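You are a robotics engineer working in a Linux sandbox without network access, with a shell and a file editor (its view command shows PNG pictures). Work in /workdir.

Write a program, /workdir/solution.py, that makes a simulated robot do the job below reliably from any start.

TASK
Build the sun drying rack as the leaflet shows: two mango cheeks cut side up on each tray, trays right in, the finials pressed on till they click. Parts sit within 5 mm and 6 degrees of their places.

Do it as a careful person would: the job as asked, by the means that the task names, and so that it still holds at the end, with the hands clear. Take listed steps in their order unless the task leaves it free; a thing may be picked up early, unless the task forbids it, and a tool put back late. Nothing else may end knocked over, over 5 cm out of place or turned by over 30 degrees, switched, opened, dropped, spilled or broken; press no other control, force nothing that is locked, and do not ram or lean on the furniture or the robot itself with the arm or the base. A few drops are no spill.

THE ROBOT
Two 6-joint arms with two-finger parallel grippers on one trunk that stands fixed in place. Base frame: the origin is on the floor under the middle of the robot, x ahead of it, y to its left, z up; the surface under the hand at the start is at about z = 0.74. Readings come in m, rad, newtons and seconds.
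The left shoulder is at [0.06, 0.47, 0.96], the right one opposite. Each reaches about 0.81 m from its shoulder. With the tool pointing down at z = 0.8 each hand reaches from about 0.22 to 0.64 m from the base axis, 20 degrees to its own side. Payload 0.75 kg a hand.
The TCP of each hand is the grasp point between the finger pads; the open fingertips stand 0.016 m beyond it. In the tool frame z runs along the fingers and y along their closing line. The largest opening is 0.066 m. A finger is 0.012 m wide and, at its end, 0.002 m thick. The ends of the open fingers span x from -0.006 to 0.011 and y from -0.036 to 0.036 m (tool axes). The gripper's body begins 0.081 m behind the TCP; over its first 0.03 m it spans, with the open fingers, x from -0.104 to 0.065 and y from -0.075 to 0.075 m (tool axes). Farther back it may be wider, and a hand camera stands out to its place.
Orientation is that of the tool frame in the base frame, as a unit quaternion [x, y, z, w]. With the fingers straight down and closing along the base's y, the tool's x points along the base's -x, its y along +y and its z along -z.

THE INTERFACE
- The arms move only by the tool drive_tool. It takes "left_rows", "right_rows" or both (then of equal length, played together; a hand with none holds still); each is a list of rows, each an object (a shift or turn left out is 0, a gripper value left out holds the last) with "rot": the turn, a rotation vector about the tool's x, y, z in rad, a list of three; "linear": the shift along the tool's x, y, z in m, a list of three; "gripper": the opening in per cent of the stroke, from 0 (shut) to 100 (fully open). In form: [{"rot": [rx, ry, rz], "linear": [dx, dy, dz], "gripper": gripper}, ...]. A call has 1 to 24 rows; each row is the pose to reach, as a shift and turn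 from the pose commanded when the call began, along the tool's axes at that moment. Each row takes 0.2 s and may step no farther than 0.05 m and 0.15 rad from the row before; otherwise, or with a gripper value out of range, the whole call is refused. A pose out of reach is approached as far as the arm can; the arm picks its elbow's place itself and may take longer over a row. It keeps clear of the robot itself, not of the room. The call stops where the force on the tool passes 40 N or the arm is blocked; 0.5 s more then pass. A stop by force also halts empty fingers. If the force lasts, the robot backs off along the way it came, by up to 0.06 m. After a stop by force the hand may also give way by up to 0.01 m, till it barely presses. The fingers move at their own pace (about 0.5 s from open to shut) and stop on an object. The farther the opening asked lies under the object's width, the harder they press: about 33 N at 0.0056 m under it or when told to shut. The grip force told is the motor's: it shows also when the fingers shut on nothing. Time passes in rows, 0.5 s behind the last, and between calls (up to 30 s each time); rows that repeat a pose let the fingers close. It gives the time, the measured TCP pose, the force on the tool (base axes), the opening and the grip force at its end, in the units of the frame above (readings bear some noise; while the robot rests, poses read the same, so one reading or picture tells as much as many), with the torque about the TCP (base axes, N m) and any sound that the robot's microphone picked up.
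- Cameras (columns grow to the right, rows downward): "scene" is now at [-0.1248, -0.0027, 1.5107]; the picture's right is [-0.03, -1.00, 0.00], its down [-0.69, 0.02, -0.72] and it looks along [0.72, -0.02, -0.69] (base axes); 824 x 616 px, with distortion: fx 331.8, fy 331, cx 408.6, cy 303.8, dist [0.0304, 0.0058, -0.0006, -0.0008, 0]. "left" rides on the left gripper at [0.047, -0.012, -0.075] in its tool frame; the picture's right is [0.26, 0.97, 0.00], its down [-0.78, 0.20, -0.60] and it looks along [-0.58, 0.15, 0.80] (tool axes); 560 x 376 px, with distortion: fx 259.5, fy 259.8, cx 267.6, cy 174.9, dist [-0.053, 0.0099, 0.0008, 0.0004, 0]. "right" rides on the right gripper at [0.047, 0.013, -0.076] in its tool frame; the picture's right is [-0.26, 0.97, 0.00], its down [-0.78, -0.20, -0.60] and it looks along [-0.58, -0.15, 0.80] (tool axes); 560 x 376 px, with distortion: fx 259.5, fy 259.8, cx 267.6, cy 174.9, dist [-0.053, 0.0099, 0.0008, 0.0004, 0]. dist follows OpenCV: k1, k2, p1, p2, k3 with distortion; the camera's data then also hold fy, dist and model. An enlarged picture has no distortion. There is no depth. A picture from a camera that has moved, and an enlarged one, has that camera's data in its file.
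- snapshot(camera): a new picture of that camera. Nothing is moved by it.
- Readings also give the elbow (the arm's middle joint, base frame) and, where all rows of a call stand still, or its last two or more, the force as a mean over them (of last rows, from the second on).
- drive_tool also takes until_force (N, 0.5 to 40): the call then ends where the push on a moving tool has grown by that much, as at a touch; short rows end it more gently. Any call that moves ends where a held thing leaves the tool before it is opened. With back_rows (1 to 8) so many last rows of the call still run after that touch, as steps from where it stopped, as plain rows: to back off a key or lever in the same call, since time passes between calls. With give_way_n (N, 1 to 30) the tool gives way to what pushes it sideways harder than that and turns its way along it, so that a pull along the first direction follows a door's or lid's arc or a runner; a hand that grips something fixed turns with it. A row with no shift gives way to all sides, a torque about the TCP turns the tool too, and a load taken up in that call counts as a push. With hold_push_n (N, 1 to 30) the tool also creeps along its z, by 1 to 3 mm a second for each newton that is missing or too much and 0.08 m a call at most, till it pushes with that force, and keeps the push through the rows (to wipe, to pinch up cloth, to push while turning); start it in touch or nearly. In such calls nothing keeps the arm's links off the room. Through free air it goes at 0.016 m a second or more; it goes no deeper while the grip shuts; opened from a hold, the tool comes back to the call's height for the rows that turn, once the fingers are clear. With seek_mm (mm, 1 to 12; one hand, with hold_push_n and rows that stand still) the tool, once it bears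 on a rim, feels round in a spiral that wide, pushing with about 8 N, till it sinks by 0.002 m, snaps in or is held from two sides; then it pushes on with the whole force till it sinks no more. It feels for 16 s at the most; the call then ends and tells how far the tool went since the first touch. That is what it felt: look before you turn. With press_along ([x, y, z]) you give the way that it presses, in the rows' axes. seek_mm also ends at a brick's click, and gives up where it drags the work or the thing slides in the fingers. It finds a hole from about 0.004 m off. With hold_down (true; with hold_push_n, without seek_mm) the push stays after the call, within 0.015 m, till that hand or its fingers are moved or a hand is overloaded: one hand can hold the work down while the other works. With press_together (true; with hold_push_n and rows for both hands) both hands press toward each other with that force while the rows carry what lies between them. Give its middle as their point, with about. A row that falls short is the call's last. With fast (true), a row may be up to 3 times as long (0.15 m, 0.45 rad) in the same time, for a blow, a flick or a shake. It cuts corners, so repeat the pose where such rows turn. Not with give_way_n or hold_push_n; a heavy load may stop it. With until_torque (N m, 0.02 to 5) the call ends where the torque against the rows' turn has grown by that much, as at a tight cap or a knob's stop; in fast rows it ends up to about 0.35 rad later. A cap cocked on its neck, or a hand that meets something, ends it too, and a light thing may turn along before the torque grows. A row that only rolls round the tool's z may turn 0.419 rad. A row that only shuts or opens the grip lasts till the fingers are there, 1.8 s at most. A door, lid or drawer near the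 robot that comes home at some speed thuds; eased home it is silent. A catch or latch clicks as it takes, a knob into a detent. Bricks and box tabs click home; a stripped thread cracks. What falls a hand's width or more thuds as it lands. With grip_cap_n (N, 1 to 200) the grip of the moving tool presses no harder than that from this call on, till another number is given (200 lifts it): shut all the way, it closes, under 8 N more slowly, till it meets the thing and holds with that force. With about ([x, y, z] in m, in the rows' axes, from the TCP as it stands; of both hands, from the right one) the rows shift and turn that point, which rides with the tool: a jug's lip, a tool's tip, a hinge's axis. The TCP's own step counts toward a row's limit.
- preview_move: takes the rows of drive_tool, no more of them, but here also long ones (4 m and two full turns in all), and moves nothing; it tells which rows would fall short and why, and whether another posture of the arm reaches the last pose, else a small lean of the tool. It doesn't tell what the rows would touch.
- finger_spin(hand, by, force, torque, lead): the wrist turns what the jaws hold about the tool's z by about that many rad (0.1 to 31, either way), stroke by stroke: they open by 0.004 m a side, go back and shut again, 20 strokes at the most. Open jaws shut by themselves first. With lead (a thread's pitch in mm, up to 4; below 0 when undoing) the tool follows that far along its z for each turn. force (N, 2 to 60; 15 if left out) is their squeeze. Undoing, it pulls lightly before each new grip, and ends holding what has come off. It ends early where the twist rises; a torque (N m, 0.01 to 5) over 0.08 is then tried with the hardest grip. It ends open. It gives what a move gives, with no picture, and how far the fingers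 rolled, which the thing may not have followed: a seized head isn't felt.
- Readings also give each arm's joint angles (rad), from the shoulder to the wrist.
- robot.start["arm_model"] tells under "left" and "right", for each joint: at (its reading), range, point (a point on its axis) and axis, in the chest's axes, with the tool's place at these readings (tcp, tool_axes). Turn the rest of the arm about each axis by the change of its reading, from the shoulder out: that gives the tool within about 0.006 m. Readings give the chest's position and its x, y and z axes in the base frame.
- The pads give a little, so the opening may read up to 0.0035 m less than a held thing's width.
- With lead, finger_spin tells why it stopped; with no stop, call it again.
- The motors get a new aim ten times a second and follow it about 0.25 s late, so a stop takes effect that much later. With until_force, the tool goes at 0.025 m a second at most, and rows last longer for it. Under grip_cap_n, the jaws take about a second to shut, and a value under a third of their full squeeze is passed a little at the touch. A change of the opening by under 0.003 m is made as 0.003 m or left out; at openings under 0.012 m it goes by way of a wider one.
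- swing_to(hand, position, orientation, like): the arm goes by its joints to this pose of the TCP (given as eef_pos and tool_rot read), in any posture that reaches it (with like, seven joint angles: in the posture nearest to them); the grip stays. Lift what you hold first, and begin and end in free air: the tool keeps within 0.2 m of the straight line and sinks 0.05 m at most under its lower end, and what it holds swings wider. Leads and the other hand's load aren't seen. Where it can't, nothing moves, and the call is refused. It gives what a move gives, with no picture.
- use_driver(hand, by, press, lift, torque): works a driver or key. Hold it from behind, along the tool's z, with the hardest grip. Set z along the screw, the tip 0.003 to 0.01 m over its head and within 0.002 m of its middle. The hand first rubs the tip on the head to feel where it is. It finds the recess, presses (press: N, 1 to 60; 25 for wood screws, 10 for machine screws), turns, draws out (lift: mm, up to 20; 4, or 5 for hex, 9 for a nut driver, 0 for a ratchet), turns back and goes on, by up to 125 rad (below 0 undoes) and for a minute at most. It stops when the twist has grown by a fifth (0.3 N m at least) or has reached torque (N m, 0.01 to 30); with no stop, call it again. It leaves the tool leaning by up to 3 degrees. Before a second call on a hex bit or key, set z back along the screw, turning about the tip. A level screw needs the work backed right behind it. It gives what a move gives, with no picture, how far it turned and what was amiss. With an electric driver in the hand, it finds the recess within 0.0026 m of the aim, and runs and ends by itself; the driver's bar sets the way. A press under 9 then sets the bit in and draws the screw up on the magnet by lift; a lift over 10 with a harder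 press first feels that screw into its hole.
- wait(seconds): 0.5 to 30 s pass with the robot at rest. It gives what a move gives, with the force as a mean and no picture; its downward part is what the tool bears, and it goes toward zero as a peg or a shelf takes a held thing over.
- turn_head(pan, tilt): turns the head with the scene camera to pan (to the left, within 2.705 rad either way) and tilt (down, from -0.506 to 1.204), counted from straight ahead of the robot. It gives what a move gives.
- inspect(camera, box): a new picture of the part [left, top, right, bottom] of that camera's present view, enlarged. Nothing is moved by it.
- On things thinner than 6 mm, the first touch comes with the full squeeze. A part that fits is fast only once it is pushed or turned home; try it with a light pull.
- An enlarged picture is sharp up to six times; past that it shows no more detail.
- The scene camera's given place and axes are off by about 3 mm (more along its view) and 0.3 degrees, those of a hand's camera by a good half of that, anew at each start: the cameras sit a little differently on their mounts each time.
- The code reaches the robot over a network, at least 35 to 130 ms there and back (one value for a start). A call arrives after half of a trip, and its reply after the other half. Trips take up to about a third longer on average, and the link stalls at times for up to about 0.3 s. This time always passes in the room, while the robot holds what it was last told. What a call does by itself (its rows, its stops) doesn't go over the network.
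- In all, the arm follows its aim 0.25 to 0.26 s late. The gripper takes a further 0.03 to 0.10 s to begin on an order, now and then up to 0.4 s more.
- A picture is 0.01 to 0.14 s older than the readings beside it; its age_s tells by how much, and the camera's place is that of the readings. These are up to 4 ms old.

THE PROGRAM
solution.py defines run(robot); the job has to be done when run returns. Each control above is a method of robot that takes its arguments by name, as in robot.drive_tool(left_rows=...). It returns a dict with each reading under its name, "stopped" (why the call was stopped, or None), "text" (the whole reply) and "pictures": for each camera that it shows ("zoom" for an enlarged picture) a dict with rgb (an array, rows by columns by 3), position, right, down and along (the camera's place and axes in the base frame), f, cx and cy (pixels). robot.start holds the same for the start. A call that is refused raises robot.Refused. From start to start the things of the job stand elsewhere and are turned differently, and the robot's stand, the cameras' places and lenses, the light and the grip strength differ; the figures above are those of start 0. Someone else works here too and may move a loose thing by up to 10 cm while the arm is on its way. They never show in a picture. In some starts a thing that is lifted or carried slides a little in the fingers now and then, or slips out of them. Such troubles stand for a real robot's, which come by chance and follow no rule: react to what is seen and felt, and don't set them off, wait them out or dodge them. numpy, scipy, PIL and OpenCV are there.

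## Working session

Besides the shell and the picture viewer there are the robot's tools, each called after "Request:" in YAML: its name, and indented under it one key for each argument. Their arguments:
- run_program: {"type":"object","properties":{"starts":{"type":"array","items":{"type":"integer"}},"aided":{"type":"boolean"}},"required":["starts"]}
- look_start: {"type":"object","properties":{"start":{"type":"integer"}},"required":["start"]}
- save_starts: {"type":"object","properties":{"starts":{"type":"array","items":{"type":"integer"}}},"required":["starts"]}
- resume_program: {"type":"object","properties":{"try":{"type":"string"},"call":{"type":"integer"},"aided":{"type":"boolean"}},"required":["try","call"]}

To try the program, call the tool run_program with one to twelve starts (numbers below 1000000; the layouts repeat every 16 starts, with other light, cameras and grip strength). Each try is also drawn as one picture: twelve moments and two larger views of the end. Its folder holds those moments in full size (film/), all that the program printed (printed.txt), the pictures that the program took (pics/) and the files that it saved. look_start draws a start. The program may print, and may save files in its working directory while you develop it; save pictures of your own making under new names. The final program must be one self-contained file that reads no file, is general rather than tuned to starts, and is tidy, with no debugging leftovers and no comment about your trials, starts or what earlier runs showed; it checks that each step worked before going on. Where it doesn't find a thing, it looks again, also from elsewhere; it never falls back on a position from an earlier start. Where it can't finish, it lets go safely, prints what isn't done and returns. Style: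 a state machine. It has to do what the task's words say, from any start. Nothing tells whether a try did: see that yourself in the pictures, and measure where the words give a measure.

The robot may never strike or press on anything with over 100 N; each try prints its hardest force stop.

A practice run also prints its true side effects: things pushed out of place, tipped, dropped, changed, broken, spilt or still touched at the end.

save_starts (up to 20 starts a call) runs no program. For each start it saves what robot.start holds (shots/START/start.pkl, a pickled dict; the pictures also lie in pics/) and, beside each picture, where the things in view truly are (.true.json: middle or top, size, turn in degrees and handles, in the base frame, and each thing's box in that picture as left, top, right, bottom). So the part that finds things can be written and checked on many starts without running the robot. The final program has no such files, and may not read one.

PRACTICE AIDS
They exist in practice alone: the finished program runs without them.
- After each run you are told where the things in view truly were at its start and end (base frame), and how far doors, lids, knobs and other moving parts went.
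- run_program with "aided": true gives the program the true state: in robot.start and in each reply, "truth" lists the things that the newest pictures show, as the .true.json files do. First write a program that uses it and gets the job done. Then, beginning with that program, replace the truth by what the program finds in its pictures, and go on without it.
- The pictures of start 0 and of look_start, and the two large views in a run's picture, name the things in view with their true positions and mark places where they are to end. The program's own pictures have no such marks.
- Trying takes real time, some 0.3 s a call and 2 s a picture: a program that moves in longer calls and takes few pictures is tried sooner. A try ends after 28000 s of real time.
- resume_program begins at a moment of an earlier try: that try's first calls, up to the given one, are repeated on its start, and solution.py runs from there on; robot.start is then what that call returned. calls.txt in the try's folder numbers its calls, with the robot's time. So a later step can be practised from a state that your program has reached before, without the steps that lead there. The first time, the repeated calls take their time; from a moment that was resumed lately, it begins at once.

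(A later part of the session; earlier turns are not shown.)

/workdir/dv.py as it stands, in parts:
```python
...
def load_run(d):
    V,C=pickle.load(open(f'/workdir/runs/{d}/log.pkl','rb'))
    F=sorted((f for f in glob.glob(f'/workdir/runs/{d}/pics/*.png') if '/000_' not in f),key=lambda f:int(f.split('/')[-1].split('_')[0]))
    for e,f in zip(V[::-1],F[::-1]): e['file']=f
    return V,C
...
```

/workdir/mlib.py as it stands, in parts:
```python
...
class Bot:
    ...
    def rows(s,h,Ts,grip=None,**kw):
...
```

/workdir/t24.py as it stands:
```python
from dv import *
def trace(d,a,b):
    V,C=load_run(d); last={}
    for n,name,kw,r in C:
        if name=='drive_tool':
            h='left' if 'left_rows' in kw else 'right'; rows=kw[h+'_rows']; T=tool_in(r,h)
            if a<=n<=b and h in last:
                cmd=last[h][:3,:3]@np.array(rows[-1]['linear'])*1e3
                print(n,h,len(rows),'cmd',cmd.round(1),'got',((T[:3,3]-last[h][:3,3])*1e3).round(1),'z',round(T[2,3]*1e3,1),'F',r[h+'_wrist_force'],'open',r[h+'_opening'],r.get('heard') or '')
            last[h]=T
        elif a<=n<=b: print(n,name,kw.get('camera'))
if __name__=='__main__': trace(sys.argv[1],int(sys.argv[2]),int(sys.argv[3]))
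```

Request:
run_program:
  starts: [120,121,122,123,124,125,126,127,128,129,131,133]
  aided: true

```text
start 120: the program ran to its end; ended at 2101 s after 1193 calls; force stops 0; side effects: none; picture: runs/042_start120/film.png
truly, at the start (base frame, m): ladder side middle [0.575, -0.157, 0.842], turned -90.0 degrees; ladder side middle [0.575, -0.222, 0.842], turned -90.0 degrees; cane tray middle [0.573, 0.168, 0.757], turned -90.0 degrees; mango cheek middle [0.402, -0.086, 0.759], turned 153.0 degrees; mango cheek middle [0.447, -0.182, 0.759], turned -5.0 degrees; cane tray middle [0.573, 0.333, 0.757], turned -90.0 degrees; mango cheek middle [0.349, -0.278, 0.759], turned 151.0 degrees; mango cheek middle [0.447, -0.287, 0.759], turned 0.0 degrees; cane tray middle [0.411, 0.333, 0.757], turned -90.0 degrees; mango cheek middle [0.372, -0.392, 0.759], turned 10.0 degrees; mango cheek middle [0.447, -0.392, 0.759], turned 5.0 degrees; net roof middle [0.575, -0.359, 0.763], turned -90.0 degrees; red finial middle [0.36, 0.205, 0.758], turned 95.0 degrees; red finial middle [0.435, 0.208, 0.758], turned -90.0 degrees; red finial middle [0.363, 0.077, 0.758], turned -64.0 degrees; red finial middle [0.423, 0.078, 0.758], turned -134.0 degrees
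truly, at the end (base frame, m): ladder side middle [0.523, 0.022, 0.85], turned -79.0 degrees; ladder side middle [0.546, -0.096, 0.85], turned 101.0 degrees; cane tray middle [0.518, -0.04, 0.795], turned -80.0 degrees; cane tray middle [0.518, -0.041, 0.887], turned -79.0 degrees; cane tray middle [0.517, -0.04, 0.841], turned -79.0 degrees; net roof middle [0.536, -0.037, 0.937], turned -79.0 degrees; red finial middle [0.36, 0.205, 0.758], turned 95.0 degrees; red finial middle [0.568, 0.036, 0.942], turned 92.0 degrees; red finial middle [0.592, -0.092, 0.942], turned -57.0 degrees; red finial middle [0.423, 0.078, 0.758], turned -134.0 degrees
Not done: a ladder, a ladder, tray 1 with its cheeks, tray 2 with its cheeks, tray 3 with its cheeks, the roof, a finial, a finial, a finial, a finial

start 121: the program ran to its end; ended at 1322 s after 807 calls; force stops 0; side effects: none; picture: runs/042_start121/film.png
truly, at the start (base frame, m): ladder side middle [0.575, -0.157, 0.842], turned -90.0 degrees; ladder side middle [0.575, -0.222, 0.842], turned -90.0 degrees; cane tray middle [0.572, 0.168, 0.757], turned -90.0 degrees; mango cheek middle [0.391, -0.077, 0.759], turned -90.0 degrees; mango cheek middle [0.447, -0.182, 0.759], turned -5.0 degrees; cane tray middle [0.572, 0.333, 0.757], turned -90.0 degrees; mango cheek middle [0.368, -0.236, 0.759], turned 167.0 degrees; mango cheek middle [0.447, -0.287, 0.759], turned 0.0 degrees; cane tray middle [0.41, 0.333, 0.757], turned -90.0 degrees; mango cheek middle [0.363, -0.387, 0.759], turned 113.0 degrees; mango cheek middle [0.447, -0.392, 0.759], turned 5.0 degrees; net roof middle [0.575, -0.359, 0.763], turned -90.0 degrees; red finial middle [0.375, 0.208, 0.758], turned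 -90.0 degrees; red finial middle [0.435, 0.208, 0.758], turned -90.0 degrees; red finial middle [0.372, 0.097, 0.758], turned 139.0 degrees; red finial middle [0.422, 0.104, 0.758], turned -69.0 degrees
truly, at the end (base frame, m): ladder side middle [0.571, 0.043, 0.85], turned -90.0 degrees; ladder side middle [0.571, -0.077, 0.85], turned 90.0 degrees; cane tray middle [0.554, -0.016, 0.795], turned -90.0 degrees; cane tray middle [0.443, -0.019, 0.809], turned -90.0 degrees; mango cheek middle [0.568, -0.045, 0.847], turned -91.0 degrees; cane tray middle [0.554, -0.016, 0.841], turned -90.0 degrees; mango cheek middle [0.363, -0.387, 0.759], turned 113.0 degrees; mango cheek middle [0.447, -0.392, 0.759], turned 5.0 degrees; net roof middle [0.575, -0.359, 0.763], turned -90.0 degrees; red finial middle [0.375, 0.208, 0.758], turned -90.0 degrees; red finial middle [0.435, 0.208, 0.758], turned -90.0 degrees; red finial middle [0.372, 0.097, 0.758], turned 139.0 degrees; red finial middle [0.422, 0.104, 0.758], turned -69.0 degrees
Not done: tray 3 with its cheeks, the roof, a finial, a finial, a finial, a finial

start 122: the program ran to its end; ended at 1459 s after 938 calls; force stops 0; side effects: none; picture: runs/042_start122/film.png
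truly, at the start (base frame, m): ladder side middle [0.575, -0.207, 0.842], turned -90.0 degrees; ladder side middle [0.575, -0.272, 0.842], turned -90.0 degrees; cane tray middle [0.573, 0.118, 0.757], turned -90.0 degrees; mango cheek middle [0.386, -0.132, 0.759], turned -37.0 degrees; mango cheek middle [0.452, -0.24, 0.759], turned 129.0 degrees; cane tray middle [0.573, 0.283, 0.757], turned -90.0 degrees; mango cheek middle [0.372, -0.337, 0.759], turned 5.0 degrees; mango cheek middle [0.447, -0.337, 0.759], turned 0.0 degrees; cane tray middle [0.411, 0.283, 0.757], turned -90.0 degrees; mango cheek middle [0.372, -0.442, 0.759], turned 10.0 degrees; mango cheek middle [0.447, -0.442, 0.759], turned 5.0 degrees; net roof middle [0.585, -0.417, 0.763], turned 44.0 degrees; red finial middle [0.391, 0.154, 0.758], turned 37.0 degrees; red finial middle [0.433, 0.181, 0.758], turned 96.0 degrees; red finial middle [0.375, 0.098, 0.758], turned -90.0 degrees; red finial middle [0.407, 0.039, 0.758], turned -84.0 degrees
truly, at the end (base frame, m): ladder side middle [0.571, -0.007, 0.85], turned -90.0 degrees; ladder side middle [0.571, -0.127, 0.85], turned 90.0 degrees; cane tray middle [0.554, -0.067, 0.795], turned -90.0 degrees; mango cheek middle [0.57, -0.04, 0.801], turned 89.0 degrees; cane tray middle [0.405, -0.068, 0.754], turned 91.0 degrees; mango cheek middle [0.57, -0.093, 0.847], turned 91.0 degrees; cane tray middle [0.553, -0.066, 0.841], turned -90.0 degrees; mango cheek middle [0.372, -0.442, 0.759], turned 10.0 degrees; mango cheek middle [0.422, -0.095, 0.773], turned 91.0 degrees; net roof middle [0.585, -0.417, 0.763], turned 43.0 degrees; red finial middle [0.391, 0.154, 0.758], turned 37.0 degrees; red finial middle [0.433, 0.181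, 0.758], turned 96.0 degrees; red finial middle [0.375, 0.098, 0.758], turned -90.0 degrees; red finial middle [0.407, 0.039, 0.758], turned -84.0 degrees; rack work board middle [0.49, -0.067, 0.752], turned -90.0 degrees; rack plinth middle [0.57, -0.067, 0.76], turned -90.0 degrees
Not done: tray 3 with its cheeks, the roof, a finial, a finial, a finial, a finial

start 123: the program ran to its end; ended at 1573 s after 972 calls; force stops 1, the hardest at 51 N; side effects: none; picture: runs/042_start123/film.png
truly, at the start (base frame, m): ladder side middle [0.575, -0.157, 0.842], turned -90.0 degrees; ladder side middle [0.575, -0.222, 0.842], turned -90.0 degrees; cane tray middle [0.573, 0.168, 0.757], turned -90.0 degrees; mango cheek middle [0.372, -0.182, 0.759], turned 0.0 degrees; mango cheek middle [0.454, -0.129, 0.759], turned 0.0 degrees; cane tray middle [0.573, 0.333, 0.757], turned -90.0 degrees; mango cheek middle [0.372, -0.287, 0.759], turned 5.0 degrees; mango cheek middle [0.447, -0.287, 0.759], turned 0.0 degrees; cane tray middle [0.411, 0.333, 0.757], turned -90.0 degrees; mango cheek middle [0.353, -0.421, 0.759], turned -48.0 degrees; mango cheek middle [0.447, -0.392, 0.759], turned 5.0 degrees; net roof middle [0.634, -0.367, 0.763], turned 17.0 degrees; red finial middle [0.356, 0.215, 0.758], turned 162.0 degrees; red finial middle [0.435, 0.208, 0.758], turned -90.0 degrees; red finial middle [0.412, 0.11, 0.758], turned 131.0 degrees; red finial middle [0.447, 0.047, 0.758], turned -76.0 degrees
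truly, at the end (base frame, m): ladder side middle [0.54, 0.114, 0.767], turned 155.0 degrees; ladder side middle [0.533, -0.12, 0.864], turned 123.0 degrees; cane tray middle [0.482, -0.069, 0.789], turned -76.0 degrees; mango cheek middle [0.592, -0.012, 0.759], turned 27.0 degrees; mango cheek middle [0.52, -0.081, 0.798], turned 98.0 degrees; cane tray middle [0.5, 0.035, 0.795], turned -114.0 degrees; mango cheek middle [0.608, 0.042, 0.765], turned 55.0 degrees; mango cheek middle [0.661, -0.045, 0.755], turned -160.0 degrees; cane tray middle [0.519, -0.035, 0.804], turned -82.0 degrees; mango cheek middle [0.678, 0.033, 0.765], turned -138.0 degrees; mango cheek middle [0.686, -0.011, 0.769], turned 54.0 degrees; net roof middle [0.573, -0.006, 0.912], turned 49.0 degrees; red finial middle [0.356, 0.215, 0.758], turned 162.0 degrees; red finial middle [0.412, 0.11, 0.758], turned 131.0 degrees; red finial middle [0.614, -0.085, 0.758], turned -108.0 degrees; rack plinth middle [0.507, -0.089, 0.769], turned -57.0 degrees
Not done: a ladder, a ladder, tray 2 with its cheeks, tray 3 with its cheeks, the roof, a finial, a finial, a finial, a finial

start 124: the program ran to its end; ended at 1245 s after 765 calls; force stops 0; side effects: none; picture: runs/042_start124/film.png
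truly, at the start (base frame, m): ladder side middle [0.575, -0.157, 0.842], turned -90.0 degrees; ladder side middle [0.575, -0.222, 0.842], turned -90.0 degrees; cane tray middle [0.573, 0.168, 0.757], turned -90.0 degrees; mango cheek middle [0.419, -0.067, 0.759], turned -78.0 degrees; mango cheek middle [0.438, -0.16, 0.759], turned -63.0 degrees; cane tray middle [0.573, 0.333, 0.757], turned -90.0 degrees; mango cheek middle [0.372, -0.287, 0.759], turned 5.0 degrees; mango cheek middle [0.447, -0.287, 0.759], turned 0.0 degrees; cane tray middle [0.411, 0.333, 0.757], turned -90.0 degrees; mango cheek middle [0.372, -0.392, 0.759], turned 10.0 degrees; mango cheek middle [0.447, -0.392, 0.759], turned 5.0 degrees; net roof middle [0.575, -0.359, 0.763], turned -90.0 degrees; red finial middle [0.375, 0.208, 0.758], turned -90.0 degrees; red finial middle [0.455, 0.237, 0.758], turned -58.0 degrees; red finial middle [0.381, 0.083, 0.758], turned 162.0 degrees; red finial middle [0.462, 0.123, 0.758], turned 39.0 degrees
truly, at the end (base frame, m): ladder side middle [0.571, 0.043, 0.85], turned -90.0 degrees; ladder side middle [0.571, -0.077, 0.85], turned 90.0 degrees; cane tray middle [0.553, -0.016, 0.795], turned -90.0 degrees; cane tray middle [0.452, -0.019, 0.813], turned -90.0 degrees; mango cheek middle [0.571, 0.011, 0.847], turned 91.0 degrees; mango cheek middle [0.571, -0.044, 0.847], turned 90.0 degrees; cane tray middle [0.553, -0.016, 0.841], turned -90.0 degrees; mango cheek middle [0.372, -0.392, 0.759], turned 10.0 degrees; mango cheek middle [0.447, -0.392, 0.759], turned 5.0 degrees; net roof middle [0.575, -0.359, 0.763], turned -90.0 degrees; red finial middle [0.375, 0.208, 0.758], turned -90.0 degrees; red finial middle [0.455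, 0.237, 0.758], turned -58.0 degrees; red finial middle [0.381, 0.083, 0.758], turned 162.0 degrees; red finial middle [0.462, 0.123, 0.758], turned 39.0 degrees
Not done: tray 3 with its cheeks, the roof, a finial, a finial, a finial, a finial

start 125: the program ran to its end; ended at 1803 s after 1089 calls; force stops 0; side effects: none; picture: runs/042_start125/film.png
truly, at the start (base frame, m): ladder side middle [0.525, -0.207, 0.842], turned -90.0 degrees; ladder side middle [0.525, -0.272, 0.842], turned -90.0 degrees; cane tray middle [0.523, 0.118, 0.757], turned -90.0 degrees; mango cheek middle [0.328, -0.162, 0.759], turned -173.0 degrees; mango cheek middle [0.414, -0.187, 0.759], turned -178.0 degrees; cane tray middle [0.56, 0.281, 0.757], turned 16.0 degrees; mango cheek middle [0.322, -0.337, 0.759], turned 5.0 degrees; mango cheek middle [0.397, -0.337, 0.759], turned 0.0 degrees; cane tray middle [0.361, 0.283, 0.757], turned -90.0 degrees; mango cheek middle [0.322, -0.442, 0.759], turned 10.0 degrees; mango cheek middle [0.409, -0.442, 0.759], turned -162.0 degrees; net roof middle [0.584, -0.391, 0.763], turned 104.0 degrees; red finial middle [0.331, 0.174, 0.758], turned 176.0 degrees; red finial middle [0.371, 0.144, 0.758], turned 149.0 degrees; red finial middle [0.311, 0.071, 0.758], turned 97.0 degrees; red finial middle [0.418, -0.002, 0.758], turned -43.0 degrees
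truly, at the end (base frame, m): ladder side middle [0.521, -0.007, 0.85], turned -90.0 degrees; ladder side middle [0.521, -0.126, 0.851], turned 90.0 degrees; cane tray middle [0.503, -0.066, 0.795], turned -90.0 degrees; mango cheek middle [0.521, -0.093, 0.801], turned -90.0 degrees; cane tray middle [0.502, -0.066, 0.887], turned -90.0 degrees; mango cheek middle [0.52, -0.094, 0.847], turned 91.0 degrees; cane tray middle [0.503, -0.066, 0.841], turned -90.0 degrees; mango cheek middle [0.518, -0.04, 0.893], turned 92.0 degrees; mango cheek middle [0.52, -0.094, 0.893], turned -90.0 degrees; net roof middle [0.521, -0.066, 0.937], turned 90.0 degrees; red finial middle [0.567, -0.002, 0.942], turned -153.0 degrees; red finial middle [0.475, -0.002, 0.942], turned 155.0 degrees; red finial middle [0.475, -0.131, 0.942], turned 101.0 degrees; red finial middle [0.567, -0.131, 0.942], turned -46.0 degrees; rack work board middle [0.44, -0.067, 0.752], turned -90.0 degrees; rack plinth middle [0.52, -0.067, 0.76], turned -90.0 degrees
The rack is built.

start 126: the program ran to its end; ended at 1848 s after 1121 calls; force stops 0; side effects: none; picture: runs/042_start126/film.png
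truly, at the start (base frame, m): ladder side middle [0.525, -0.207, 0.842], turned -90.0 degrees; ladder side middle [0.525, -0.272, 0.842], turned -90.0 degrees; cane tray middle [0.523, 0.118, 0.757], turned -90.0 degrees; mango cheek middle [0.306, -0.203, 0.759], turned 60.0 degrees; mango cheek middle [0.401, -0.113, 0.759], turned -20.0 degrees; cane tray middle [0.523, 0.283, 0.757], turned -90.0 degrees; mango cheek middle [0.322, -0.337, 0.759], turned 5.0 degrees; mango cheek middle [0.397, -0.337, 0.759], turned 0.0 degrees; cane tray middle [0.331, 0.273, 0.757], turned -11.0 degrees; mango cheek middle [0.322, -0.442, 0.759], turned 10.0 degrees; mango cheek middle [0.397, -0.442, 0.759], turned 5.0 degrees; net roof middle [0.564, -0.396, 0.763], turned 20.0 degrees; red finial middle [0.321, 0.143, 0.758], turned 145.0 degrees; red finial middle [0.373, 0.165, 0.758], turned -153.0 degrees; red finial middle [0.342, 0.023, 0.758], turned 46.0 degrees; red finial middle [0.367, 0.104, 0.758], turned 140.0 degrees
truly, at the end (base frame, m): ladder side middle [0.521, -0.007, 0.85], turned -90.0 degrees; ladder side middle [0.52, -0.127, 0.85], turned 90.0 degrees; cane tray middle [0.503, -0.067, 0.795], turned -90.0 degrees; mango cheek middle [0.52, -0.094, 0.801], turned -91.0 degrees; cane tray middle [0.501, -0.067, 0.887], turned -90.0 degrees; mango cheek middle [0.52, -0.095, 0.847], turned 91.0 degrees; cane tray middle [0.503, -0.067, 0.841], turned -90.0 degrees; mango cheek middle [0.519, -0.041, 0.893], turned 91.0 degrees; mango cheek middle [0.52, -0.095, 0.893], turned 89.0 degrees; net roof middle [0.521, -0.068, 0.937], turned 90.0 degrees; red finial middle [0.475, -0.002, 0.942], turned 147.0 degrees; red finial middle [0.567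, -0.003, 0.942], turned -146.0 degrees; red finial middle [0.566, -0.132, 0.942], turned 40.0 degrees; red finial middle [0.474, -0.132, 0.942], turned 148.0 degrees; rack work board middle [0.44, -0.067, 0.752], turned -90.0 degrees; rack plinth middle [0.52, -0.067, 0.76], turned -90.0 degrees
The rack is built.

start 127: the program ran to its end; ended at 1728 s after 1022 calls; force stops 0; side effects: none; picture: runs/042_start127/film.png
truly, at the start (base frame, m): ladder side middle [0.525, -0.207, 0.842], turned -90.0 degrees; ladder side middle [0.525, -0.272, 0.842], turned -90.0 degrees; cane tray middle [0.523, 0.118, 0.757], turned -90.0 degrees; mango cheek middle [0.322, -0.232, 0.759], turned 0.0 degrees; mango cheek middle [0.387, -0.131, 0.759], turned -66.0 degrees; cane tray middle [0.523, 0.283, 0.757], turned -90.0 degrees; mango cheek middle [0.322, -0.337, 0.759], turned 5.0 degrees; mango cheek middle [0.397, -0.337, 0.759], turned 0.0 degrees; cane tray middle [0.361, 0.283, 0.757], turned -90.0 degrees; mango cheek middle [0.322, -0.442, 0.759], turned 10.0 degrees; mango cheek middle [0.397, -0.442, 0.759], turned 5.0 degrees; net roof middle [0.574, -0.408, 0.763], turned -118.0 degrees; red finial middle [0.299, 0.177, 0.758], turned 114.0 degrees; red finial middle [0.326, 0.048, 0.758], turned 179.0 degrees; red finial middle [0.404, 0.062, 0.758], turned -29.0 degrees; rack work board middle [0.44, -0.067, 0.752], turned -90.0 degrees
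truly, at the end (base frame, m): ladder side middle [0.52, -0.007, 0.85], turned -90.0 degrees; ladder side middle [0.521, -0.127, 0.85], turned 90.0 degrees; cane tray middle [0.503, -0.066, 0.795], turned -90.0 degrees; mango cheek middle [0.519, -0.04, 0.801], turned 90.0 degrees; mango cheek middle [0.52, -0.095, 0.801], turned -89.0 degrees; cane tray middle [0.503, -0.067, 0.887], turned -90.0 degrees; mango cheek middle [0.52, -0.041, 0.847], turned 90.0 degrees; mango cheek middle [0.521, -0.094, 0.847], turned 90.0 degrees; cane tray middle [0.503, -0.066, 0.841], turned -90.0 degrees; mango cheek middle [0.52, -0.042, 0.893], turned 90.0 degrees; mango cheek middle [0.52, -0.094, 0.893], turned 91.0 degrees; net roof middle [0.521, -0.067, 0.937], turned -90.0 degrees; red finial middle [0.474, -0.002, 0.942], turned 109.0 degrees; red finial middle [0.566, -0.002, 0.942], turned -89.0 degrees; red finial middle [0.567, -0.131, 0.942], turned 173.0 degrees; red finial middle [0.475, -0.131, 0.942], turned -29.0 degrees
The rack is built.

start 128: the program ran to its end; ended at 1773 s after 1112 calls; force stops 0; side effects: rack plinth tipped; picture: runs/042_start128/film.png
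truly, at the start (base frame, m): ladder side middle [0.575, -0.157, 0.842], turned -90.0 degrees; ladder side middle [0.575, -0.222, 0.842], turned -90.0 degrees; cane tray middle [0.573, 0.168, 0.757], turned -90.0 degrees; mango cheek middle [0.372, -0.182, 0.759], turned 0.0 degrees; mango cheek middle [0.421, -0.086, 0.759], turned 69.0 degrees; cane tray middle [0.573, 0.333, 0.757], turned -90.0 degrees; mango cheek middle [0.351, -0.283, 0.759], turned -42.0 degrees; mango cheek middle [0.456, -0.256, 0.759], turned -53.0 degrees; cane tray middle [0.411, 0.333, 0.757], turned -90.0 degrees; mango cheek middle [0.383, -0.388, 0.759], turned 6.0 degrees; mango cheek middle [0.477, -0.393, 0.759], turned 175.0 degrees; net roof middle [0.593, -0.348, 0.763], turned 97.0 degrees; red finial middle [0.375, 0.208, 0.758], turned -90.0 degrees; red finial middle [0.422, 0.209, 0.758], turned -168.0 degrees; red finial middle [0.356, 0.054, 0.758], turned -101.0 degrees; red finial middle [0.457, 0.035, 0.758], turned -112.0 degrees
truly, at the end (base frame, m): ladder side middle [0.577, 0.074, 0.812], turned -31.0 degrees; ladder side middle [0.676, 0.007, 0.816], turned 149.0 degrees; cane tray middle [0.607, 0.009, 0.837], turned -35.0 degrees; mango cheek middle [0.609, -0.021, 0.76], turned -117.0 degrees; mango cheek middle [0.705, -0.09, 0.751], turned 180.0 degrees; cane tray middle [0.657, 0.093, 0.83], turned -26.0 degrees; mango cheek middle [0.606, 0.033, 0.759], turned -146.0 degrees; cane tray middle [0.63, 0.047, 0.839], turned -31.0 degrees; mango cheek middle [0.667, 0.059, 0.757], turned 164.0 degrees; net roof middle [0.674, 0.117, 0.812], turned 146.0 degrees; red finial middle [0.375, 0.208, 0.758], turned -90.0 degrees; red finial middle [0.422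, 0.209, 0.758], turned -168.0 degrees; red finial middle [0.359, 0.08, 0.758], turned -99.0 degrees; red finial middle [0.461, 0.078, 0.758], turned -124.0 degrees; rack plinth middle [0.576, -0.046, 0.815], turned -34.0 degrees
Not done: a ladder, a ladder, tray 1 with its cheeks, tray 2 with its cheeks, tray 3 with its cheeks, the roof, a finial, a finial, a finial, a finial

start 129: the program ran to its end; ended at 1690 s after 1024 calls; force stops 0; side effects: none; picture: runs/042_start129/film.png
truly, at the start (base frame, m): ladder side middle [0.525, -0.157, 0.842], turned -90.0 degrees; ladder side middle [0.525, -0.222, 0.842], turned -90.0 degrees; cane tray middle [0.523, 0.168, 0.757], turned -90.0 degrees; mango cheek middle [0.322, -0.182, 0.759], turned 0.0 degrees; mango cheek middle [0.398, -0.073, 0.759], turned -43.0 degrees; cane tray middle [0.523, 0.333, 0.757], turned -90.0 degrees; mango cheek middle [0.322, -0.287, 0.759], turned 5.0 degrees; mango cheek middle [0.397, -0.287, 0.759], turned 0.0 degrees; cane tray middle [0.361, 0.333, 0.757], turned -90.0 degrees; mango cheek middle [0.322, -0.392, 0.759], turned 10.0 degrees; mango cheek middle [0.397, -0.392, 0.759], turned 5.0 degrees; net roof middle [0.559, -0.328, 0.763], turned 9.0 degrees; red finial middle [0.325, 0.208, 0.758], turned -90.0 degrees; red finial middle [0.385, 0.208, 0.758], turned -90.0 degrees; red finial middle [0.31, 0.17, 0.758], turned 127.0 degrees; red finial middle [0.367, 0.076, 0.758], turned -106.0 degrees
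truly, at the end (base frame, m): ladder side middle [0.519, 0.036, 0.85], turned -97.0 degrees; ladder side middle [0.505, -0.083, 0.85], turned 83.0 degrees; cane tray middle [0.408, -0.007, 0.777], turned -101.0 degrees; mango cheek middle [0.396, 0.019, 0.785], turned 83.0 degrees; mango cheek middle [0.388, -0.034, 0.782], turned 85.0 degrees; cane tray middle [0.242, -0.049, 0.764], turned -53.0 degrees; mango cheek middle [0.324, 0.054, 0.795], turned 101.0 degrees; mango cheek middle [0.34, -0.007, 0.807], turned 88.0 degrees; cane tray middle [0.339, 0.023, 0.793], turned -83.0 degrees; mango cheek middle [0.289, 0.017, 0.759], turned 117.0 degrees; net roof middle [0.513, -0.023, 0.937], turned -97.0 degrees; red finial middle [0.325, 0.208, 0.758], turned -90.0 degrees; red finial middle [0.385, 0.208, 0.758], turned -90.0 degrees; red finial middle [0.31, 0.17, 0.758], turned 127.0 degrees; red finial middle [0.35, 0.069, 0.758], turned -105.0 degrees; rack work board middle [0.44, -0.017, 0.752], turned -90.0 degrees
Not done: a finial, a finial, a finial, a finial

start 131: the program ran to its end; ended at 747 s after 410 calls; force stops 0; side effects: none; picture: runs/042_start131/film.png
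truly, at the start (base frame, m): ladder side middle [0.525, -0.207, 0.842], turned -90.0 degrees; ladder side middle [0.525, -0.272, 0.842], turned -90.0 degrees; cane tray middle [0.523, 0.118, 0.757], turned -90.0 degrees; mango cheek middle [0.313, -0.145, 0.759], turned 142.0 degrees; mango cheek middle [0.397, -0.232, 0.759], turned -5.0 degrees; cane tray middle [0.523, 0.283, 0.757], turned -90.0 degrees; mango cheek middle [0.322, -0.337, 0.759], turned 5.0 degrees; mango cheek middle [0.402, -0.368, 0.759], turned 39.0 degrees; cane tray middle [0.361, 0.283, 0.757], turned -90.0 degrees; mango cheek middle [0.322, -0.442, 0.759], turned 10.0 degrees; mango cheek middle [0.404, -0.466, 0.759], turned -9.0 degrees; net roof middle [0.525, -0.409, 0.763], turned -90.0 degrees; red finial middle [0.294, 0.138, 0.758], turned -64.0 degrees; red finial middle [0.385, 0.158, 0.758], turned -90.0 degrees; red finial middle [0.366, -0.006, 0.758], turned -99.0 degrees; red finial middle [0.409, 0.041, 0.758], turned 80.0 degrees
truly, at the end (base frame, m): ladder side middle [0.52, -0.006, 0.85], turned -90.0 degrees; ladder side middle [0.521, -0.127, 0.85], turned 90.0 degrees; cane tray middle [0.356, -0.067, 0.757], turned -91.0 degrees; mango cheek middle [0.374, -0.089, 0.763], turned -92.0 degrees; mango cheek middle [0.36, -0.248, 0.759], turned 96.0 degrees; cane tray middle [0.523, 0.283, 0.757], turned -90.0 degrees; mango cheek middle [0.322, -0.337, 0.759], turned 5.0 degrees; mango cheek middle [0.402, -0.368, 0.759], turned 39.0 degrees; cane tray middle [0.361, 0.283, 0.757], turned -90.0 degrees; mango cheek middle [0.322, -0.442, 0.759], turned 10.0 degrees; mango cheek middle [0.404, -0.466, 0.759], turned -9.0 degrees; net roof middle [0.525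, -0.409, 0.763], turned -90.0 degrees; red finial middle [0.294, 0.138, 0.758], turned -64.0 degrees; red finial middle [0.385, 0.158, 0.758], turned -90.0 degrees; red finial middle [0.357, 0.038, 0.758], turned -102.0 degrees; red finial middle [0.409, 0.041, 0.758], turned 80.0 degrees
Not done: tray 1 with its cheeks, tray 2 with its cheeks, tray 3 with its cheeks, the roof, a finial, a finial, a finial, a finial

start 133: the program ran to its end; ended at 2138 s after 1450 calls; force stops 0; side effects: none; picture: runs/042_start133/film.png
truly, at the start (base frame, m): ladder side middle [0.625, -0.207, 0.842], turned -90.0 degrees; ladder side middle [0.625, -0.272, 0.842], turned -90.0 degrees; cane tray middle [0.623, 0.118, 0.757], turned -90.0 degrees; mango cheek middle [0.391, -0.181, 0.759], turned 55.0 degrees; mango cheek middle [0.497, -0.232, 0.759], turned -5.0 degrees; cane tray middle [0.623, 0.283, 0.757], turned -90.0 degrees; mango cheek middle [0.422, -0.337, 0.759], turned 5.0 degrees; mango cheek middle [0.497, -0.337, 0.759], turned 0.0 degrees; cane tray middle [0.461, 0.283, 0.757], turned -90.0 degrees; mango cheek middle [0.411, -0.435, 0.759], turned -25.0 degrees; mango cheek middle [0.497, -0.442, 0.759], turned 5.0 degrees; net roof middle [0.662, -0.411, 0.763], turned -157.0 degrees; red finial middle [0.411, 0.166, 0.758], turned -117.0 degrees; red finial middle [0.485, 0.158, 0.758], turned -90.0 degrees; red finial middle [0.447, -0.009, 0.758], turned -87.0 degrees; red finial middle [0.514, 0.065, 0.758], turned -87.0 degrees
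truly, at the end (base frame, m): ladder side middle [0.621, -0.008, 0.85], turned -90.0 degrees; ladder side middle [0.62, -0.127, 0.85], turned 90.0 degrees; cane tray middle [0.603, -0.067, 0.795], turned -90.0 degrees; mango cheek middle [0.621, -0.095, 0.801], turned 88.0 degrees; cane tray middle [0.602, -0.067, 0.887], turned -90.0 degrees; mango cheek middle [0.621, -0.096, 0.847], turned 90.0 degrees; cane tray middle [0.603, -0.067, 0.841], turned -90.0 degrees; mango cheek middle [0.621, -0.096, 0.893], turned 91.0 degrees; mango cheek middle [0.62, -0.042, 0.893], turned 91.0 degrees; net roof middle [0.62, -0.067, 0.937], turned -90.0 degrees; red finial middle [0.575, -0.003, 0.942], turned 112.0 degrees; red finial middle [0.667, -0.003, 0.942], turned -58.0 degrees; red finial middle [0.666, -0.132, 0.942], turned -87.0 degrees; red finial middle [0.574, -0.131, 0.942], turned -84.0 degrees; rack work board middle [0.54, -0.067, 0.752], turned -90.0 degrees
The rack is built.
```

```bash
cd /workdir; for s in 120 121 122 123 124 128 129 131; do echo "== $s"; grep -E "TROUBLE|INJECT" runs/042_start$s/log.txt | grep -v "(injected)" | cut -c1-100 | sed 's/TROUBLE/T/;s/INJECT/I/' | awk '{ if ($1=="I") printf "I%s %s%s; ", $2,$3,$4; else printf "%s; ", $0 }'; echo; done
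```

```text
== 120
I130 cheek1; I244 tray3; I387 cheek1; I535 cheek1; I612 roof1; I635 roof1; I726 finial1; I802 finial1; T 816 a ladder is no longer in the rack; T 888 a ladder was not found; T 949 a ladder was not found; T 1010 a ladder was not found; T 1071 a ladder was not found; T 1132 a ladder was not found; T 1193 a ladder was not found; 
== 121
I300 tray1; I397 cheek1; I490 tray1; I556 tray1; T 621 a tray was not found; T 684 the tray is not where it was; T 746 a tray was not found; T 807 a tray lies where it can't be taken from; T 807 a tray lies where it can't be taken from; T 807 a tray lies where it can't be taken from; T 807 a tray lies where it can't be taken from; T 807 a tray lies where it can't be taken from; T 807 a tray lies where it can't be taken from; T 807 a tray lies where it can't be taken from; T 807 a tray lies where it can't be taken from; T 807 a tray lies where it can't be taken from; T 807 a tray lies where it can't be taken from; T 807 a tray lies where it can't be taken from; T 807 a tray lies where it can't be taken from; T 807 a tray lies where it can't be taken from; T 807 a tray lies where it can't be taken from; T 807 a tray lies where it can't be taken from; T 807 a tray lies where it can't be taken from; T 807 a tray lies where it can't be taken from; T 807 a tray lies where it can't be taken from; T 807 a tray lies where it can't be taken from; T 807 a tray lies where it can't be taken from; T 807 a tray lies where it can't be taken from; T 807 a tray lies where it can't be taken from; T 807 a tray lies where it can't be taken from; T 807 a tray lies where it can't be taken from; T 807 a tray lies where it can't be taken from; T 807 a tray lies where it can't be taken from; T 807 a tray lies where it can't be taken from; T 807 a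 tray lies where it can't be taken from; T 807 a tray lies where it can't be taken from; T 807 a tray lies where it can't be taken from; T 807 a tray lies where it can't be taken from; T 807 a tray lies where it can't be taken from; T 807 a tray lies where it can't be taken from; T 807 a tray lies where it can't be taken from; T 807 a tray lies where it can't be taken from; T 807 a tray lies where it can't be taken from; T 807 a tray lies where it can't be taken from; T 807 a tray lies where it can't be taken from; T 807 a tray lies where it can't be taken from; T 807 a tray lies where it can't be taken from; T 807 a tray lies where it can't be taken from; T 807 a tray lies where it can't be taken from; T 807 a tray lies where it can't be taken from; T 807 a tray lies where it can't be taken from; T 807 a tray lies where it can't be taken from; T 807 a tray lies where it can't be taken from; T 807 a tray lies where it can't be taken from; T 807 a tray lies where it can't be taken from; T 807 a tray lies where it can't be taken from; T 807 a tray lies where it can't be taken from; T 807 a tray lies where it can't be taken from; T 807 a tray lies where it can't be taken from; T 807 a tray lies where it can't be taken from; T 807 a tray lies where it can't be taken from; T 807 a tray lies where it can't be taken from; T 807 a tray lies where it can't be taken from; T 807 a tray lies where it can't be taken from; T 807 a tray lies where it can't be taken from; T 807 a tray lies where it can't be taken from; T 807 a tray lies where it can't be taken from; T 807 a tray lies where it can't be taken from; T 807 a tray lies where it can't be taken from; T 807 a tray lies where it can't be taken from; T 807 a tray lies where it can't be taken from; T 807 a tray lies where it can't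 be taken from; T 807 a tray lies where it can't be taken from; T 807 a tray lies where it can't be taken from; T 807 a tray lies where it can't be taken from; T 807 a tray lies where it can't be taken from; T 807 a tray lies where it can't be taken from; T 807 a tray lies where it can't be taken from; T 807 a tray lies where it can't be taken from; T 807 a tray lies where it can't be taken from; T 807 a tray lies where it can't be taken from; T 807 a tray lies where it can't be taken from; T 807 a tray lies where it can't be taken from; T 807 a tray lies where it can't be taken from; T 807 a tray lies where it can't be taken from; T 807 a tray lies where it can't be taken from; T 807 a tray lies where it can't be taken from; T 807 a tray lies where it can't be taken from; T 807 a tray lies where it can't be taken from; T 807 a tray lies where it can't be taken from; 
== 122
I189 tray1; I263 cheek1; I473 tray3; I588 tray1; I694 cheek1; T 725 the cheek is not where it was; T 803 the cheek slipped out of the fingers; T 830 the cheek slipped out of the fingers; T 860 the cheek is not where it was; I879 cheek1; T 911 the cheek is not where it was; T 934 the cheek slipped out of the fingers; 
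== 123
I138 finial1; I173 tray1; I276 tray3; I335 tray1; I572 cheek1; I652 roof1; I716 finial1; T 738 the right arm was stopped: stopped in row 1 (right hand): the force on the tool passed i; T 766 the finial is not in its place; T 778 a ladder is no longer in the rack; T 788 a tray is no longer in the rack; T 850 a roof was not found; T 911 a roof was not found; T 972 a roof was not found; 
== 124
I142 cheek1; I168 cheek1; I243 cheek1; T 263 the cheek slipped out of the fingers; I299 cheek1; I415 tray1; I500 cheek1; I639 tray1; T 704 a tray was not found; T 765 a tray lies where it can't be taken from; T 765 a tray lies where it can't be taken from; T 765 a tray lies where it can't be taken from; T 765 a tray lies where it can't be taken from; T 765 a tray lies where it can't be taken from; T 765 a tray lies where it can't be taken from; T 765 a tray lies where it can't be taken from; T 765 a tray lies where it can't be taken from; T 765 a tray lies where it can't be taken from; T 765 a tray lies where it can't be taken from; T 765 a tray lies where it can't be taken from; T 765 a tray lies where it can't be taken from; T 765 a tray lies where it can't be taken from; T 765 a tray lies where it can't be taken from; T 765 a tray lies where it can't be taken from; T 765 a tray lies where it can't be taken from; T 765 a tray lies where it can't be taken from; T 765 a tray lies where it can't be taken from; T 765 a tray lies where it can't be taken from; T 765 a tray lies where it can't be taken from; T 765 a tray lies where it can't be taken from; T 765 a tray lies where it can't be taken from; T 765 a tray lies where it can't be taken from; T 765 a tray lies where it can't be taken from; T 765 a tray lies where it can't be taken from; T 765 a tray lies where it can't be taken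 from; T 765 a tray lies where it can't be taken from; T 765 a tray lies where it can't be taken from; T 765 a tray lies where it can't be taken from; T 765 a tray lies where it can't be taken from; T 765 a tray lies where it can't be taken from; T 765 a tray lies where it can't be taken from; T 765 a tray lies where it can't be taken from; T 765 a tray lies where it can't be taken from; T 765 a tray lies where it can't be taken from; T 765 a tray lies where it can't be taken from; T 765 a tray lies where it can't be taken from; T 765 a tray lies where it can't be taken from; T 765 a tray lies where it can't be taken from; T 765 a tray lies where it can't be taken from; T 765 a tray lies where it can't be taken from; T 765 a tray lies where it can't be taken from; T 765 a tray lies where it can't be taken from; T 765 a tray lies where it can't be taken from; T 765 a tray lies where it can't be taken from; T 765 a tray lies where it can't be taken from; T 765 a tray lies where it can't be taken from; T 765 a tray lies where it can't be taken from; T 765 a tray lies where it can't be taken from; T 765 a tray lies where it can't be taken from; T 765 a tray lies where it can't be taken from; T 765 a tray lies where it can't be taken from; T 765 a tray lies where it can't be taken from; T 765 a tray lies where it can't be taken from; T 765 a tray lies where it can't be taken from; T 765 a tray lies where it can't be taken from; T 765 a tray lies where it can't be taken from; T 765 a tray lies where it can't be taken from; T 765 a tray lies where it can't be taken from; T 765 a tray lies where it can't be taken from; T 765 a tray lies where it can't be taken from; T 765 a tray lies where it can't be taken from; T 765 a tray lies where it can't be taken from; T 765 a tray lies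 where it can't be taken from; T 765 a tray lies where it can't be taken from; T 765 a tray lies where it can't be taken from; T 765 a tray lies where it can't be taken from; T 765 a tray lies where it can't be taken from; T 765 a tray lies where it can't be taken from; T 765 a tray lies where it can't be taken from; T 765 a tray lies where it can't be taken from; T 765 a tray lies where it can't be taken from; T 765 a tray lies where it can't be taken from; T 765 a tray lies where it can't be taken from; T 765 a tray lies where it can't be taken from; T 765 a tray lies where it can't be taken from; T 765 a tray lies where it can't be taken from; T 765 a tray lies where it can't be taken from; T 765 a tray lies where it can't be taken from; T 765 a tray lies where it can't be taken from; 
== 128
T 188 the tray slipped out of the fingers; I360 tray1; I667 roof1; I721 finial1; T 735 a ladder is no longer in the rack; T 807 a ladder was not found; T 868 a ladder was not found; T 929 a ladder was not found; T 990 a ladder was not found; T 1051 a ladder was not found; T 1112 a ladder was not found; 
== 129
I146 tray1; I235 cheek1; I629 finial1; I649 finial1; T 717 the finial is not where it was; T 780 a finial was not found; T 841 a finial was not found; T 902 a finial was not found; T 963 a finial was not found; T 1024 a finial was not found; 
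== 131
I148 finial1; I254 cheek1; I276 cheek1; I298 cheek1; I325 cheek1; I346 cheek1; I370 cheek1; T 386 the cheek is not where it was; I404 cheek1; 
```

```bash
cd /workdir && for a in "128 721 735" "120 802 816"; do set -- $a; echo "== $1"; sed -n "/INJECT $2/,/TROUBLE $3/p" runs/042_start$1/log.txt | grep -v guess | cut -c1-260; python3 t24.py runs/042_start$1 $(($2-3)) $3 | cut -c1-150; done
```

```text
== 128
INJECT 721 finial 1 [461.1 76.4 784.2 | -0.2 0.4 -0.2]
TROUBLE 723 the finial slipped (injected)
== checkpoint 723 recover t 1091.7 1679
   # 724 1097.1 ['heard: thud']
   rss 335
== checkpoint 725 check_rack t 1101.0 1705
   fits [(352, 0.06), (319, 0.05)]
  rack 735 [-0.6 -0.6 0.0 | 0.0 -0.0 -1.3] [('ladder', 466, 0.16, '[0.1 64.7 9.6 | -0.0 -0.5 -0.0]'), ('ladder', 493, 0.1, '[-1.0 -64.3 13.6 | 0.1 -0.0 179.6]'), ('tray', 212, 0.16, '[-19.0 1.3 130.6 | 0.1 -0.2 0.2]'), ('tray', 192, 0.13, '[-18.2 1.2 37.9 | -0
  heights {} set() set()
TROUBLE 735 a ladder is no longer in the rack
== 120
INJECT 802 finial 1 [427.9 75.5 772.8 | -0.2 0.4 1.2]
TROUBLE 804 the finial slipped (injected)
== checkpoint 804 recover t 1335.4 1955
   rss 317
== checkpoint 806 check_rack t 1343.7 1977
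   fits [(361, 0.13), (357, 0.13)]
  rack 816 [-1.5 0.3 0.0 | 0.0 -0.0 -0.2] [('ladder', 381, 0.2, '[-0.1 -65.6 10.2 | -0.6 0.2 179.5]'), ('ladder', 422, 0.09, '[0.4 65.5 9.7 | -0.0 -0.1 -0.2]'), ('tray', 181, 0.18, '[-19.2 0.8 83.6 | -0.1 -0.2 0.1]'), ('tray', 209, 0.22, '[-18.9 -1.1 130.0 | -
  heights {0: 7.39, 1: 14.81} {0, 1} {0}
TROUBLE 816 a ladder is no longer in the rackTraceback (most recent call last):
  File "/workdir/t24.py", line 12, in <module>
    if __name__=='__main__': trace(sys.argv[1],int(sys.argv[2]),int(sys.argv[3]))
                             ~~~~~^^^^^^^^^^^^^^^^^^^^^^^^^^^^^^^^^^^^^^^^^^^^^^^
  File "/workdir/t24.py", line 3, in trace
    V,C=load_run(d); last={}
        ~~~~~~~~^^^
  File "/workdir/dv.py", line 31, in load_run
    V,C=pickle.load(open(f'/workdir/runs/{d}/log.pkl','rb'))
                    ~~~~^^^^^^^^^^^^^^^^^^^^^^^^^^^^^^^^^^^
FileNotFoundError: [Errno 2] No such file or directory: '/workdir/runs/runs/042_start128/log.pkl'
Traceback (most recent call last):
  File "/workdir/t24.py", line 12, in <module>
    if __name__=='__main__': trace(sys.argv[1],int(sys.argv[2]),int(sys.argv[3]))
                             ~~~~~^^^^^^^^^^^^^^^^^^^^^^^^^^^^^^^^^^^^^^^^^^^^^^^
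  File "/workdir/t24.py", line 3, in trace
    V,C=load_run(d); last={}
        ~~~~~~~~^^^
  File "/workdir/dv.py", line 31, in load_run
    V,C=pickle.load(open(f'/workdir/runs/{d}/log.pkl','rb'))
                    ~~~~^^^^^^^^^^^^^^^^^^^^^^^^^^^^^^^^^^^
FileNotFoundError: [Errno 2] No such file or directory: '/workdir/runs/runs/042_start120/log.pkl'
```

```bash
cd /workdir && sed -n 20,60p dv.py; grep -h "slipped out" runs/0{27,28,30,33,41}_start*/log.txt | awk '{print $4}' | sort | uniq -c
```

```text
    th=json.load(open(f'/workdir/shots/{st%16}/pics/000_scene.true.json'))['things']
    a=sorted([t['centre'] for t in th if t['name']=='ladder side'],key=lambda c:-c[1])[0]
    b=(a[0]-.005,a[1]+.140); sc=[Part('base',planar(*b,MAT_Z)),Part('mat',planar(*b,MAT_Z))]
    for y in(.005,-.060): sc+=[Part('ladder',planar(a[0],a[1]+y,.75)),Part('holder',planar(a[0],a[1]+y,MAT_Z))]
    for t in th:
        n=t['name'].split()[-1]
        if n!='side': sc.append(Part(n,planar(*t['centre'][:2],MAT_Z,rad(t['yaw']+90))))
    return sc

import zlib,os
def load_run(d):
    V,C=pickle.load(open(f'/workdir/runs/{d}/log.pkl','rb'))
    F=sorted((f for f in glob.glob(f'/workdir/runs/{d}/pics/*.png') if '/000_' not in f),key=lambda f:int(f.split('/')[-1].split('_')[0]))
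    for e,f in zip(V[::-1],F[::-1]): e['file']=f
    return V,C
def load_view(d,e):
    f=e['file']
    v=View(dict(rgb=cv2.imread(f)[...,::-1].copy(),**e['lens']),e['T'],e['white']); v.q=e['q']; v.n=e['n']; v.hand=e['hand']; v.model=e['model']
    v.covered=np.frombuffer(zlib.decompress(e['cover']),np.uint8).reshape(v.covered.shape).copy()
    v.scene=[Part(k,T) for k,T in e['scene'] or []]; return v

def show(d,ns,k=1.5,cols=2,bare=False):
    V,C=load_run(d); ims=[]
    for e in V:
        if e['n'] in ns:
            v=load_view(d,e); im=overlay(v,v.scene,k) if v.scene and not bare else np.ascontiguousarray(np.rot90(cv2.resize(v.rgb,None,fx=k,fy=k,interpolation=cv2.INTER_CUBIC),2))
            cv2.putText(im,str(e['n']),(5,20),0,.7,(255,255,0),2); ims.append(im)
    sheet(ims,cols)

def edgefit(d,kind,ns=None,reach=3):
    "mean displacement (mm) of each straight edge of a kind over a run's views"
    V,C=load_run(d); rows={}
    for e in V:
        if not e['scene'] or (ns and e['n'] not in ns): continue
        v=load_view(d,e)
        for p in v.scene:
            if p.kind!=kind: continue
            E=Edges(v,[p],v.scene,reach)
            if not len(E.uv): continue
            L=apply(inv(p.T),E.points); sl=E.slope@p.T[:3,:3]
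            idx=norm(L[:,None]-p.shape.points[None],axis=2).argmin(1)
      2 cheek
      2 ladder
      7 tray
```

```bash
cd /workdir && python3 - <<'EOF'
from dv import *
for d,a,b in (('042_start128',718,728),('042_start120',799,808),('042_start129',626,633),('042_start129',646,654),('042_start123',713,720)):
    V,C=load_run(d); print(d)
    for n,name,kw,r in C:
        if a<=n<=b and name=='drive_tool':
            h='left' if 'left_rows' in kw else 'right'; rows=kw[h+'_rows']
            print(' ',n,h,len(rows),'step',(np.array(rows[-1]['linear'])*1e3).round(0),'at',np.round(r[h+'_eef_pos'],3),'F',r[h+'_wrist_force'],r[h+'_opening'],r.get('heard') or '')
EOF
```

```text
042_start128
  718 right 6 step [29. -4. 37.] at [0.452 0.084 0.772] F [-5.7, -11.3, 4.6] 0.0339 
  719 right 1 step [-0. -0.  0.] at [0.452 0.085 0.772] F [-6.0, -13.0, 3.3] 0.0187 
  720 right 5 step [-38.  -0. -39.] at [0.452 0.084 0.8  ] F [6.5, 11.2, -6.3] 0.0187 
  721 right 1 step [-2.  3. -7.] at [0.45  0.084 0.808] F [7.9, 12.7, -5.7] 0.0187 
  722 right 2 step [ -9.  -0. -18.] at [0.446 0.082 0.829] F [6.7, 12.2, -4.3] 0.0257 
  723 right 1 step [0. 0. 0.] at [0.445 0.081 0.829] F [7.4, 12.7, -5.5] 0.0 
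  724 right 24 step [ -50. -100.  -25.] at [0.518 0.008 0.91 ] F [0.5, 0.4, 3.1] 0.0 thud
  725 right 16 step [ 47. 101.  19.] at [0.445 0.08  0.858] F [-6.0, -11.8, 1.2] 0.0 
  726 right 21 step [ 135. -325. -333.] at [ 0.345 -0.362  1.018] F [6.3, 2.7, 1.9] 0.0 
  727 left 13 step [  24. -321.   20.] at [0.18  0.105 1.049] F [2.5, -9.3, 3.8] 0.0659 
042_start120
  799 right 1 step [ 0.  4. -1.] at [0.423 0.063 0.79 ] F [-4.8, -9.5, 1.7] 0.034 
  800 right 6 step [ 3. -3. 19.] at [0.428 0.066 0.771] F [-7.6, -11.0, 2.6] 0.034 
  801 right 1 step [ 0. -0.  0.] at [0.428 0.068 0.771] F [-8.4, -11.7, 2.2] 0.019 
  802 right 5 step [-29.   5. -45.] at [0.426 0.067 0.796] F [-0.6, 0.0, -5.1] 0.019 
  803 right 2 step [ -9.   2. -16.] at [0.427 0.067 0.816] F [2.1, 1.5, -5.2] 0.026 
  804 right 1 step [-0. -0.  0.] at [0.427 0.068 0.817] F [3.1, 4.5, -3.9] 0.0 
  805 right 24 step [-10. -53. -49.] at [0.453 0.022 0.89 ] F [-9.4, -12.1, 2.2] 0.0 
  806 right 11 step [12. 54. 44.] at [0.426 0.067 0.845] F [-7.1, -13.0, 0.5] 0.0 
  807 right 20 step [ 232. -231. -339.] at [ 0.333 -0.355  1.019] F [7.2, 2.3, 1.9] 0.0 
  808 left 19 step [ 141. -347. -226.] at [0.181 0.106 1.048] F [2.0, -9.2, 2.2] 0.0656 
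042_start129
  626 right 4 step [-3.  3. 17.] at [0.36  0.07  0.795] F [-5.6, -11.4, 2.4] 0.0342 
  627 right 6 step [ 4.  0. 20.] at [0.366 0.072 0.776] F [-5.6, -12.5, 3.4] 0.0342 
  628 right 1 step [ 0.  0. -0.] at [0.366 0.074 0.776] F [-2.4, -5.0, 3.7] 0.0186 
  629 right 2 step [-20.   2. -31.] at [0.366 0.073 0.788] F [5.4, 14.9, -5.3] 0.0186 
  630 right 2 step [ -8.   1. -13.] at [0.366 0.07  0.798] F [-0.1, 0.0, -5.1] 0.0256 
  631 right 1 step [ 0. -0.  0.] at [0.366 0.07  0.8  ] F [1.8, 4.6, -4.5] 0.0 
  632 right 5 step [-17.  -0. -28.] at [0.367 0.072 0.832] F [1.2, 1.8, -4.4] 0.0 
  633 right 20 step [  86. -383. -255.] at [ 0.335 -0.357  1.021] F [7.5, 2.8, 1.1] 0.0 
042_start129
  646 right 6 step [ 4.  1. 20.] at [0.366 0.073 0.774] F [-5.6, -11.7, 2.8] 0.0339 
  647 right 1 step [0. 0. 0.] at [0.367 0.074 0.774] F [-3.6, -8.2, 2.7] 0.0186 
  648 right 5 step [-31.   2. -47.] at [0.366 0.073 0.802] F [2.8, 6.5, -5.2] 0.0186 
  649 right 4 step [  3.   2. -38.] at [0.35  0.066 0.838] F [6.0, 13.3, -4.0] 0.0186 
  650 right 2 step [ -1.  -2. -28.] at [0.341 0.058 0.864] F [6.3, 11.6, -2.8] 0.0256 
  651 right 1 step [-0. -0. -0.] at [0.34  0.056 0.864] F [5.5, 10.3, -3.3] 0.0 
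  652 right 24 step [ -86. -131.  -38.] at [ 0.464 -0.022  0.948] F [10.4, 10.1, 2.1] 0.0 
  653 right 20 step [ 86. 129.  28.] at [0.343 0.058 0.909] F [-3.7, -9.3, 8.2] 0.0 
  654 right 18 step [ 149. -343. -227.] at [ 0.334 -0.357  1.02 ] F [8.0, 3.8, 1.3] 0.0 
042_start123
  713 right 1 step [ 1. -2.  0.] at [0.423 0.092 0.774] F [-5.6, -10.1, 3.0] 0.034 
  714 right 1 step [-0. -0.  0.] at [0.424 0.092 0.774] F [-5.5, -10.7, 2.9] 0.019 
  715 right 5 step [-37.   3. -37.] at [0.424 0.09  0.803] F [7.0, 14.0, -4.9] 0.019 
  716 right 1 step [-3.  4. -7.] at [0.423 0.091 0.812] F [7.1, 13.5, -5.5] 0.019 
  717 right 2 step [ -9.   1. -17.] at [0.418 0.089 0.831] F [6.4, 12.0, -5.6] 0.026 
  718 right 1 step [ 0.  0. -0.] at [0.417 0.088 0.83 ] F [5.8, 11.1, -3.9] 0.0 
  719 right 24 step [ -71. -120.  -34.] at [0.52  0.002 0.928] F [6.7, 4.7, 9.3] 0.0 
  720 right 19 step [ 79. 115.  11.] at [0.415 0.095 0.876] F [-3.9, -1.9, 7.2] 0.0 
```

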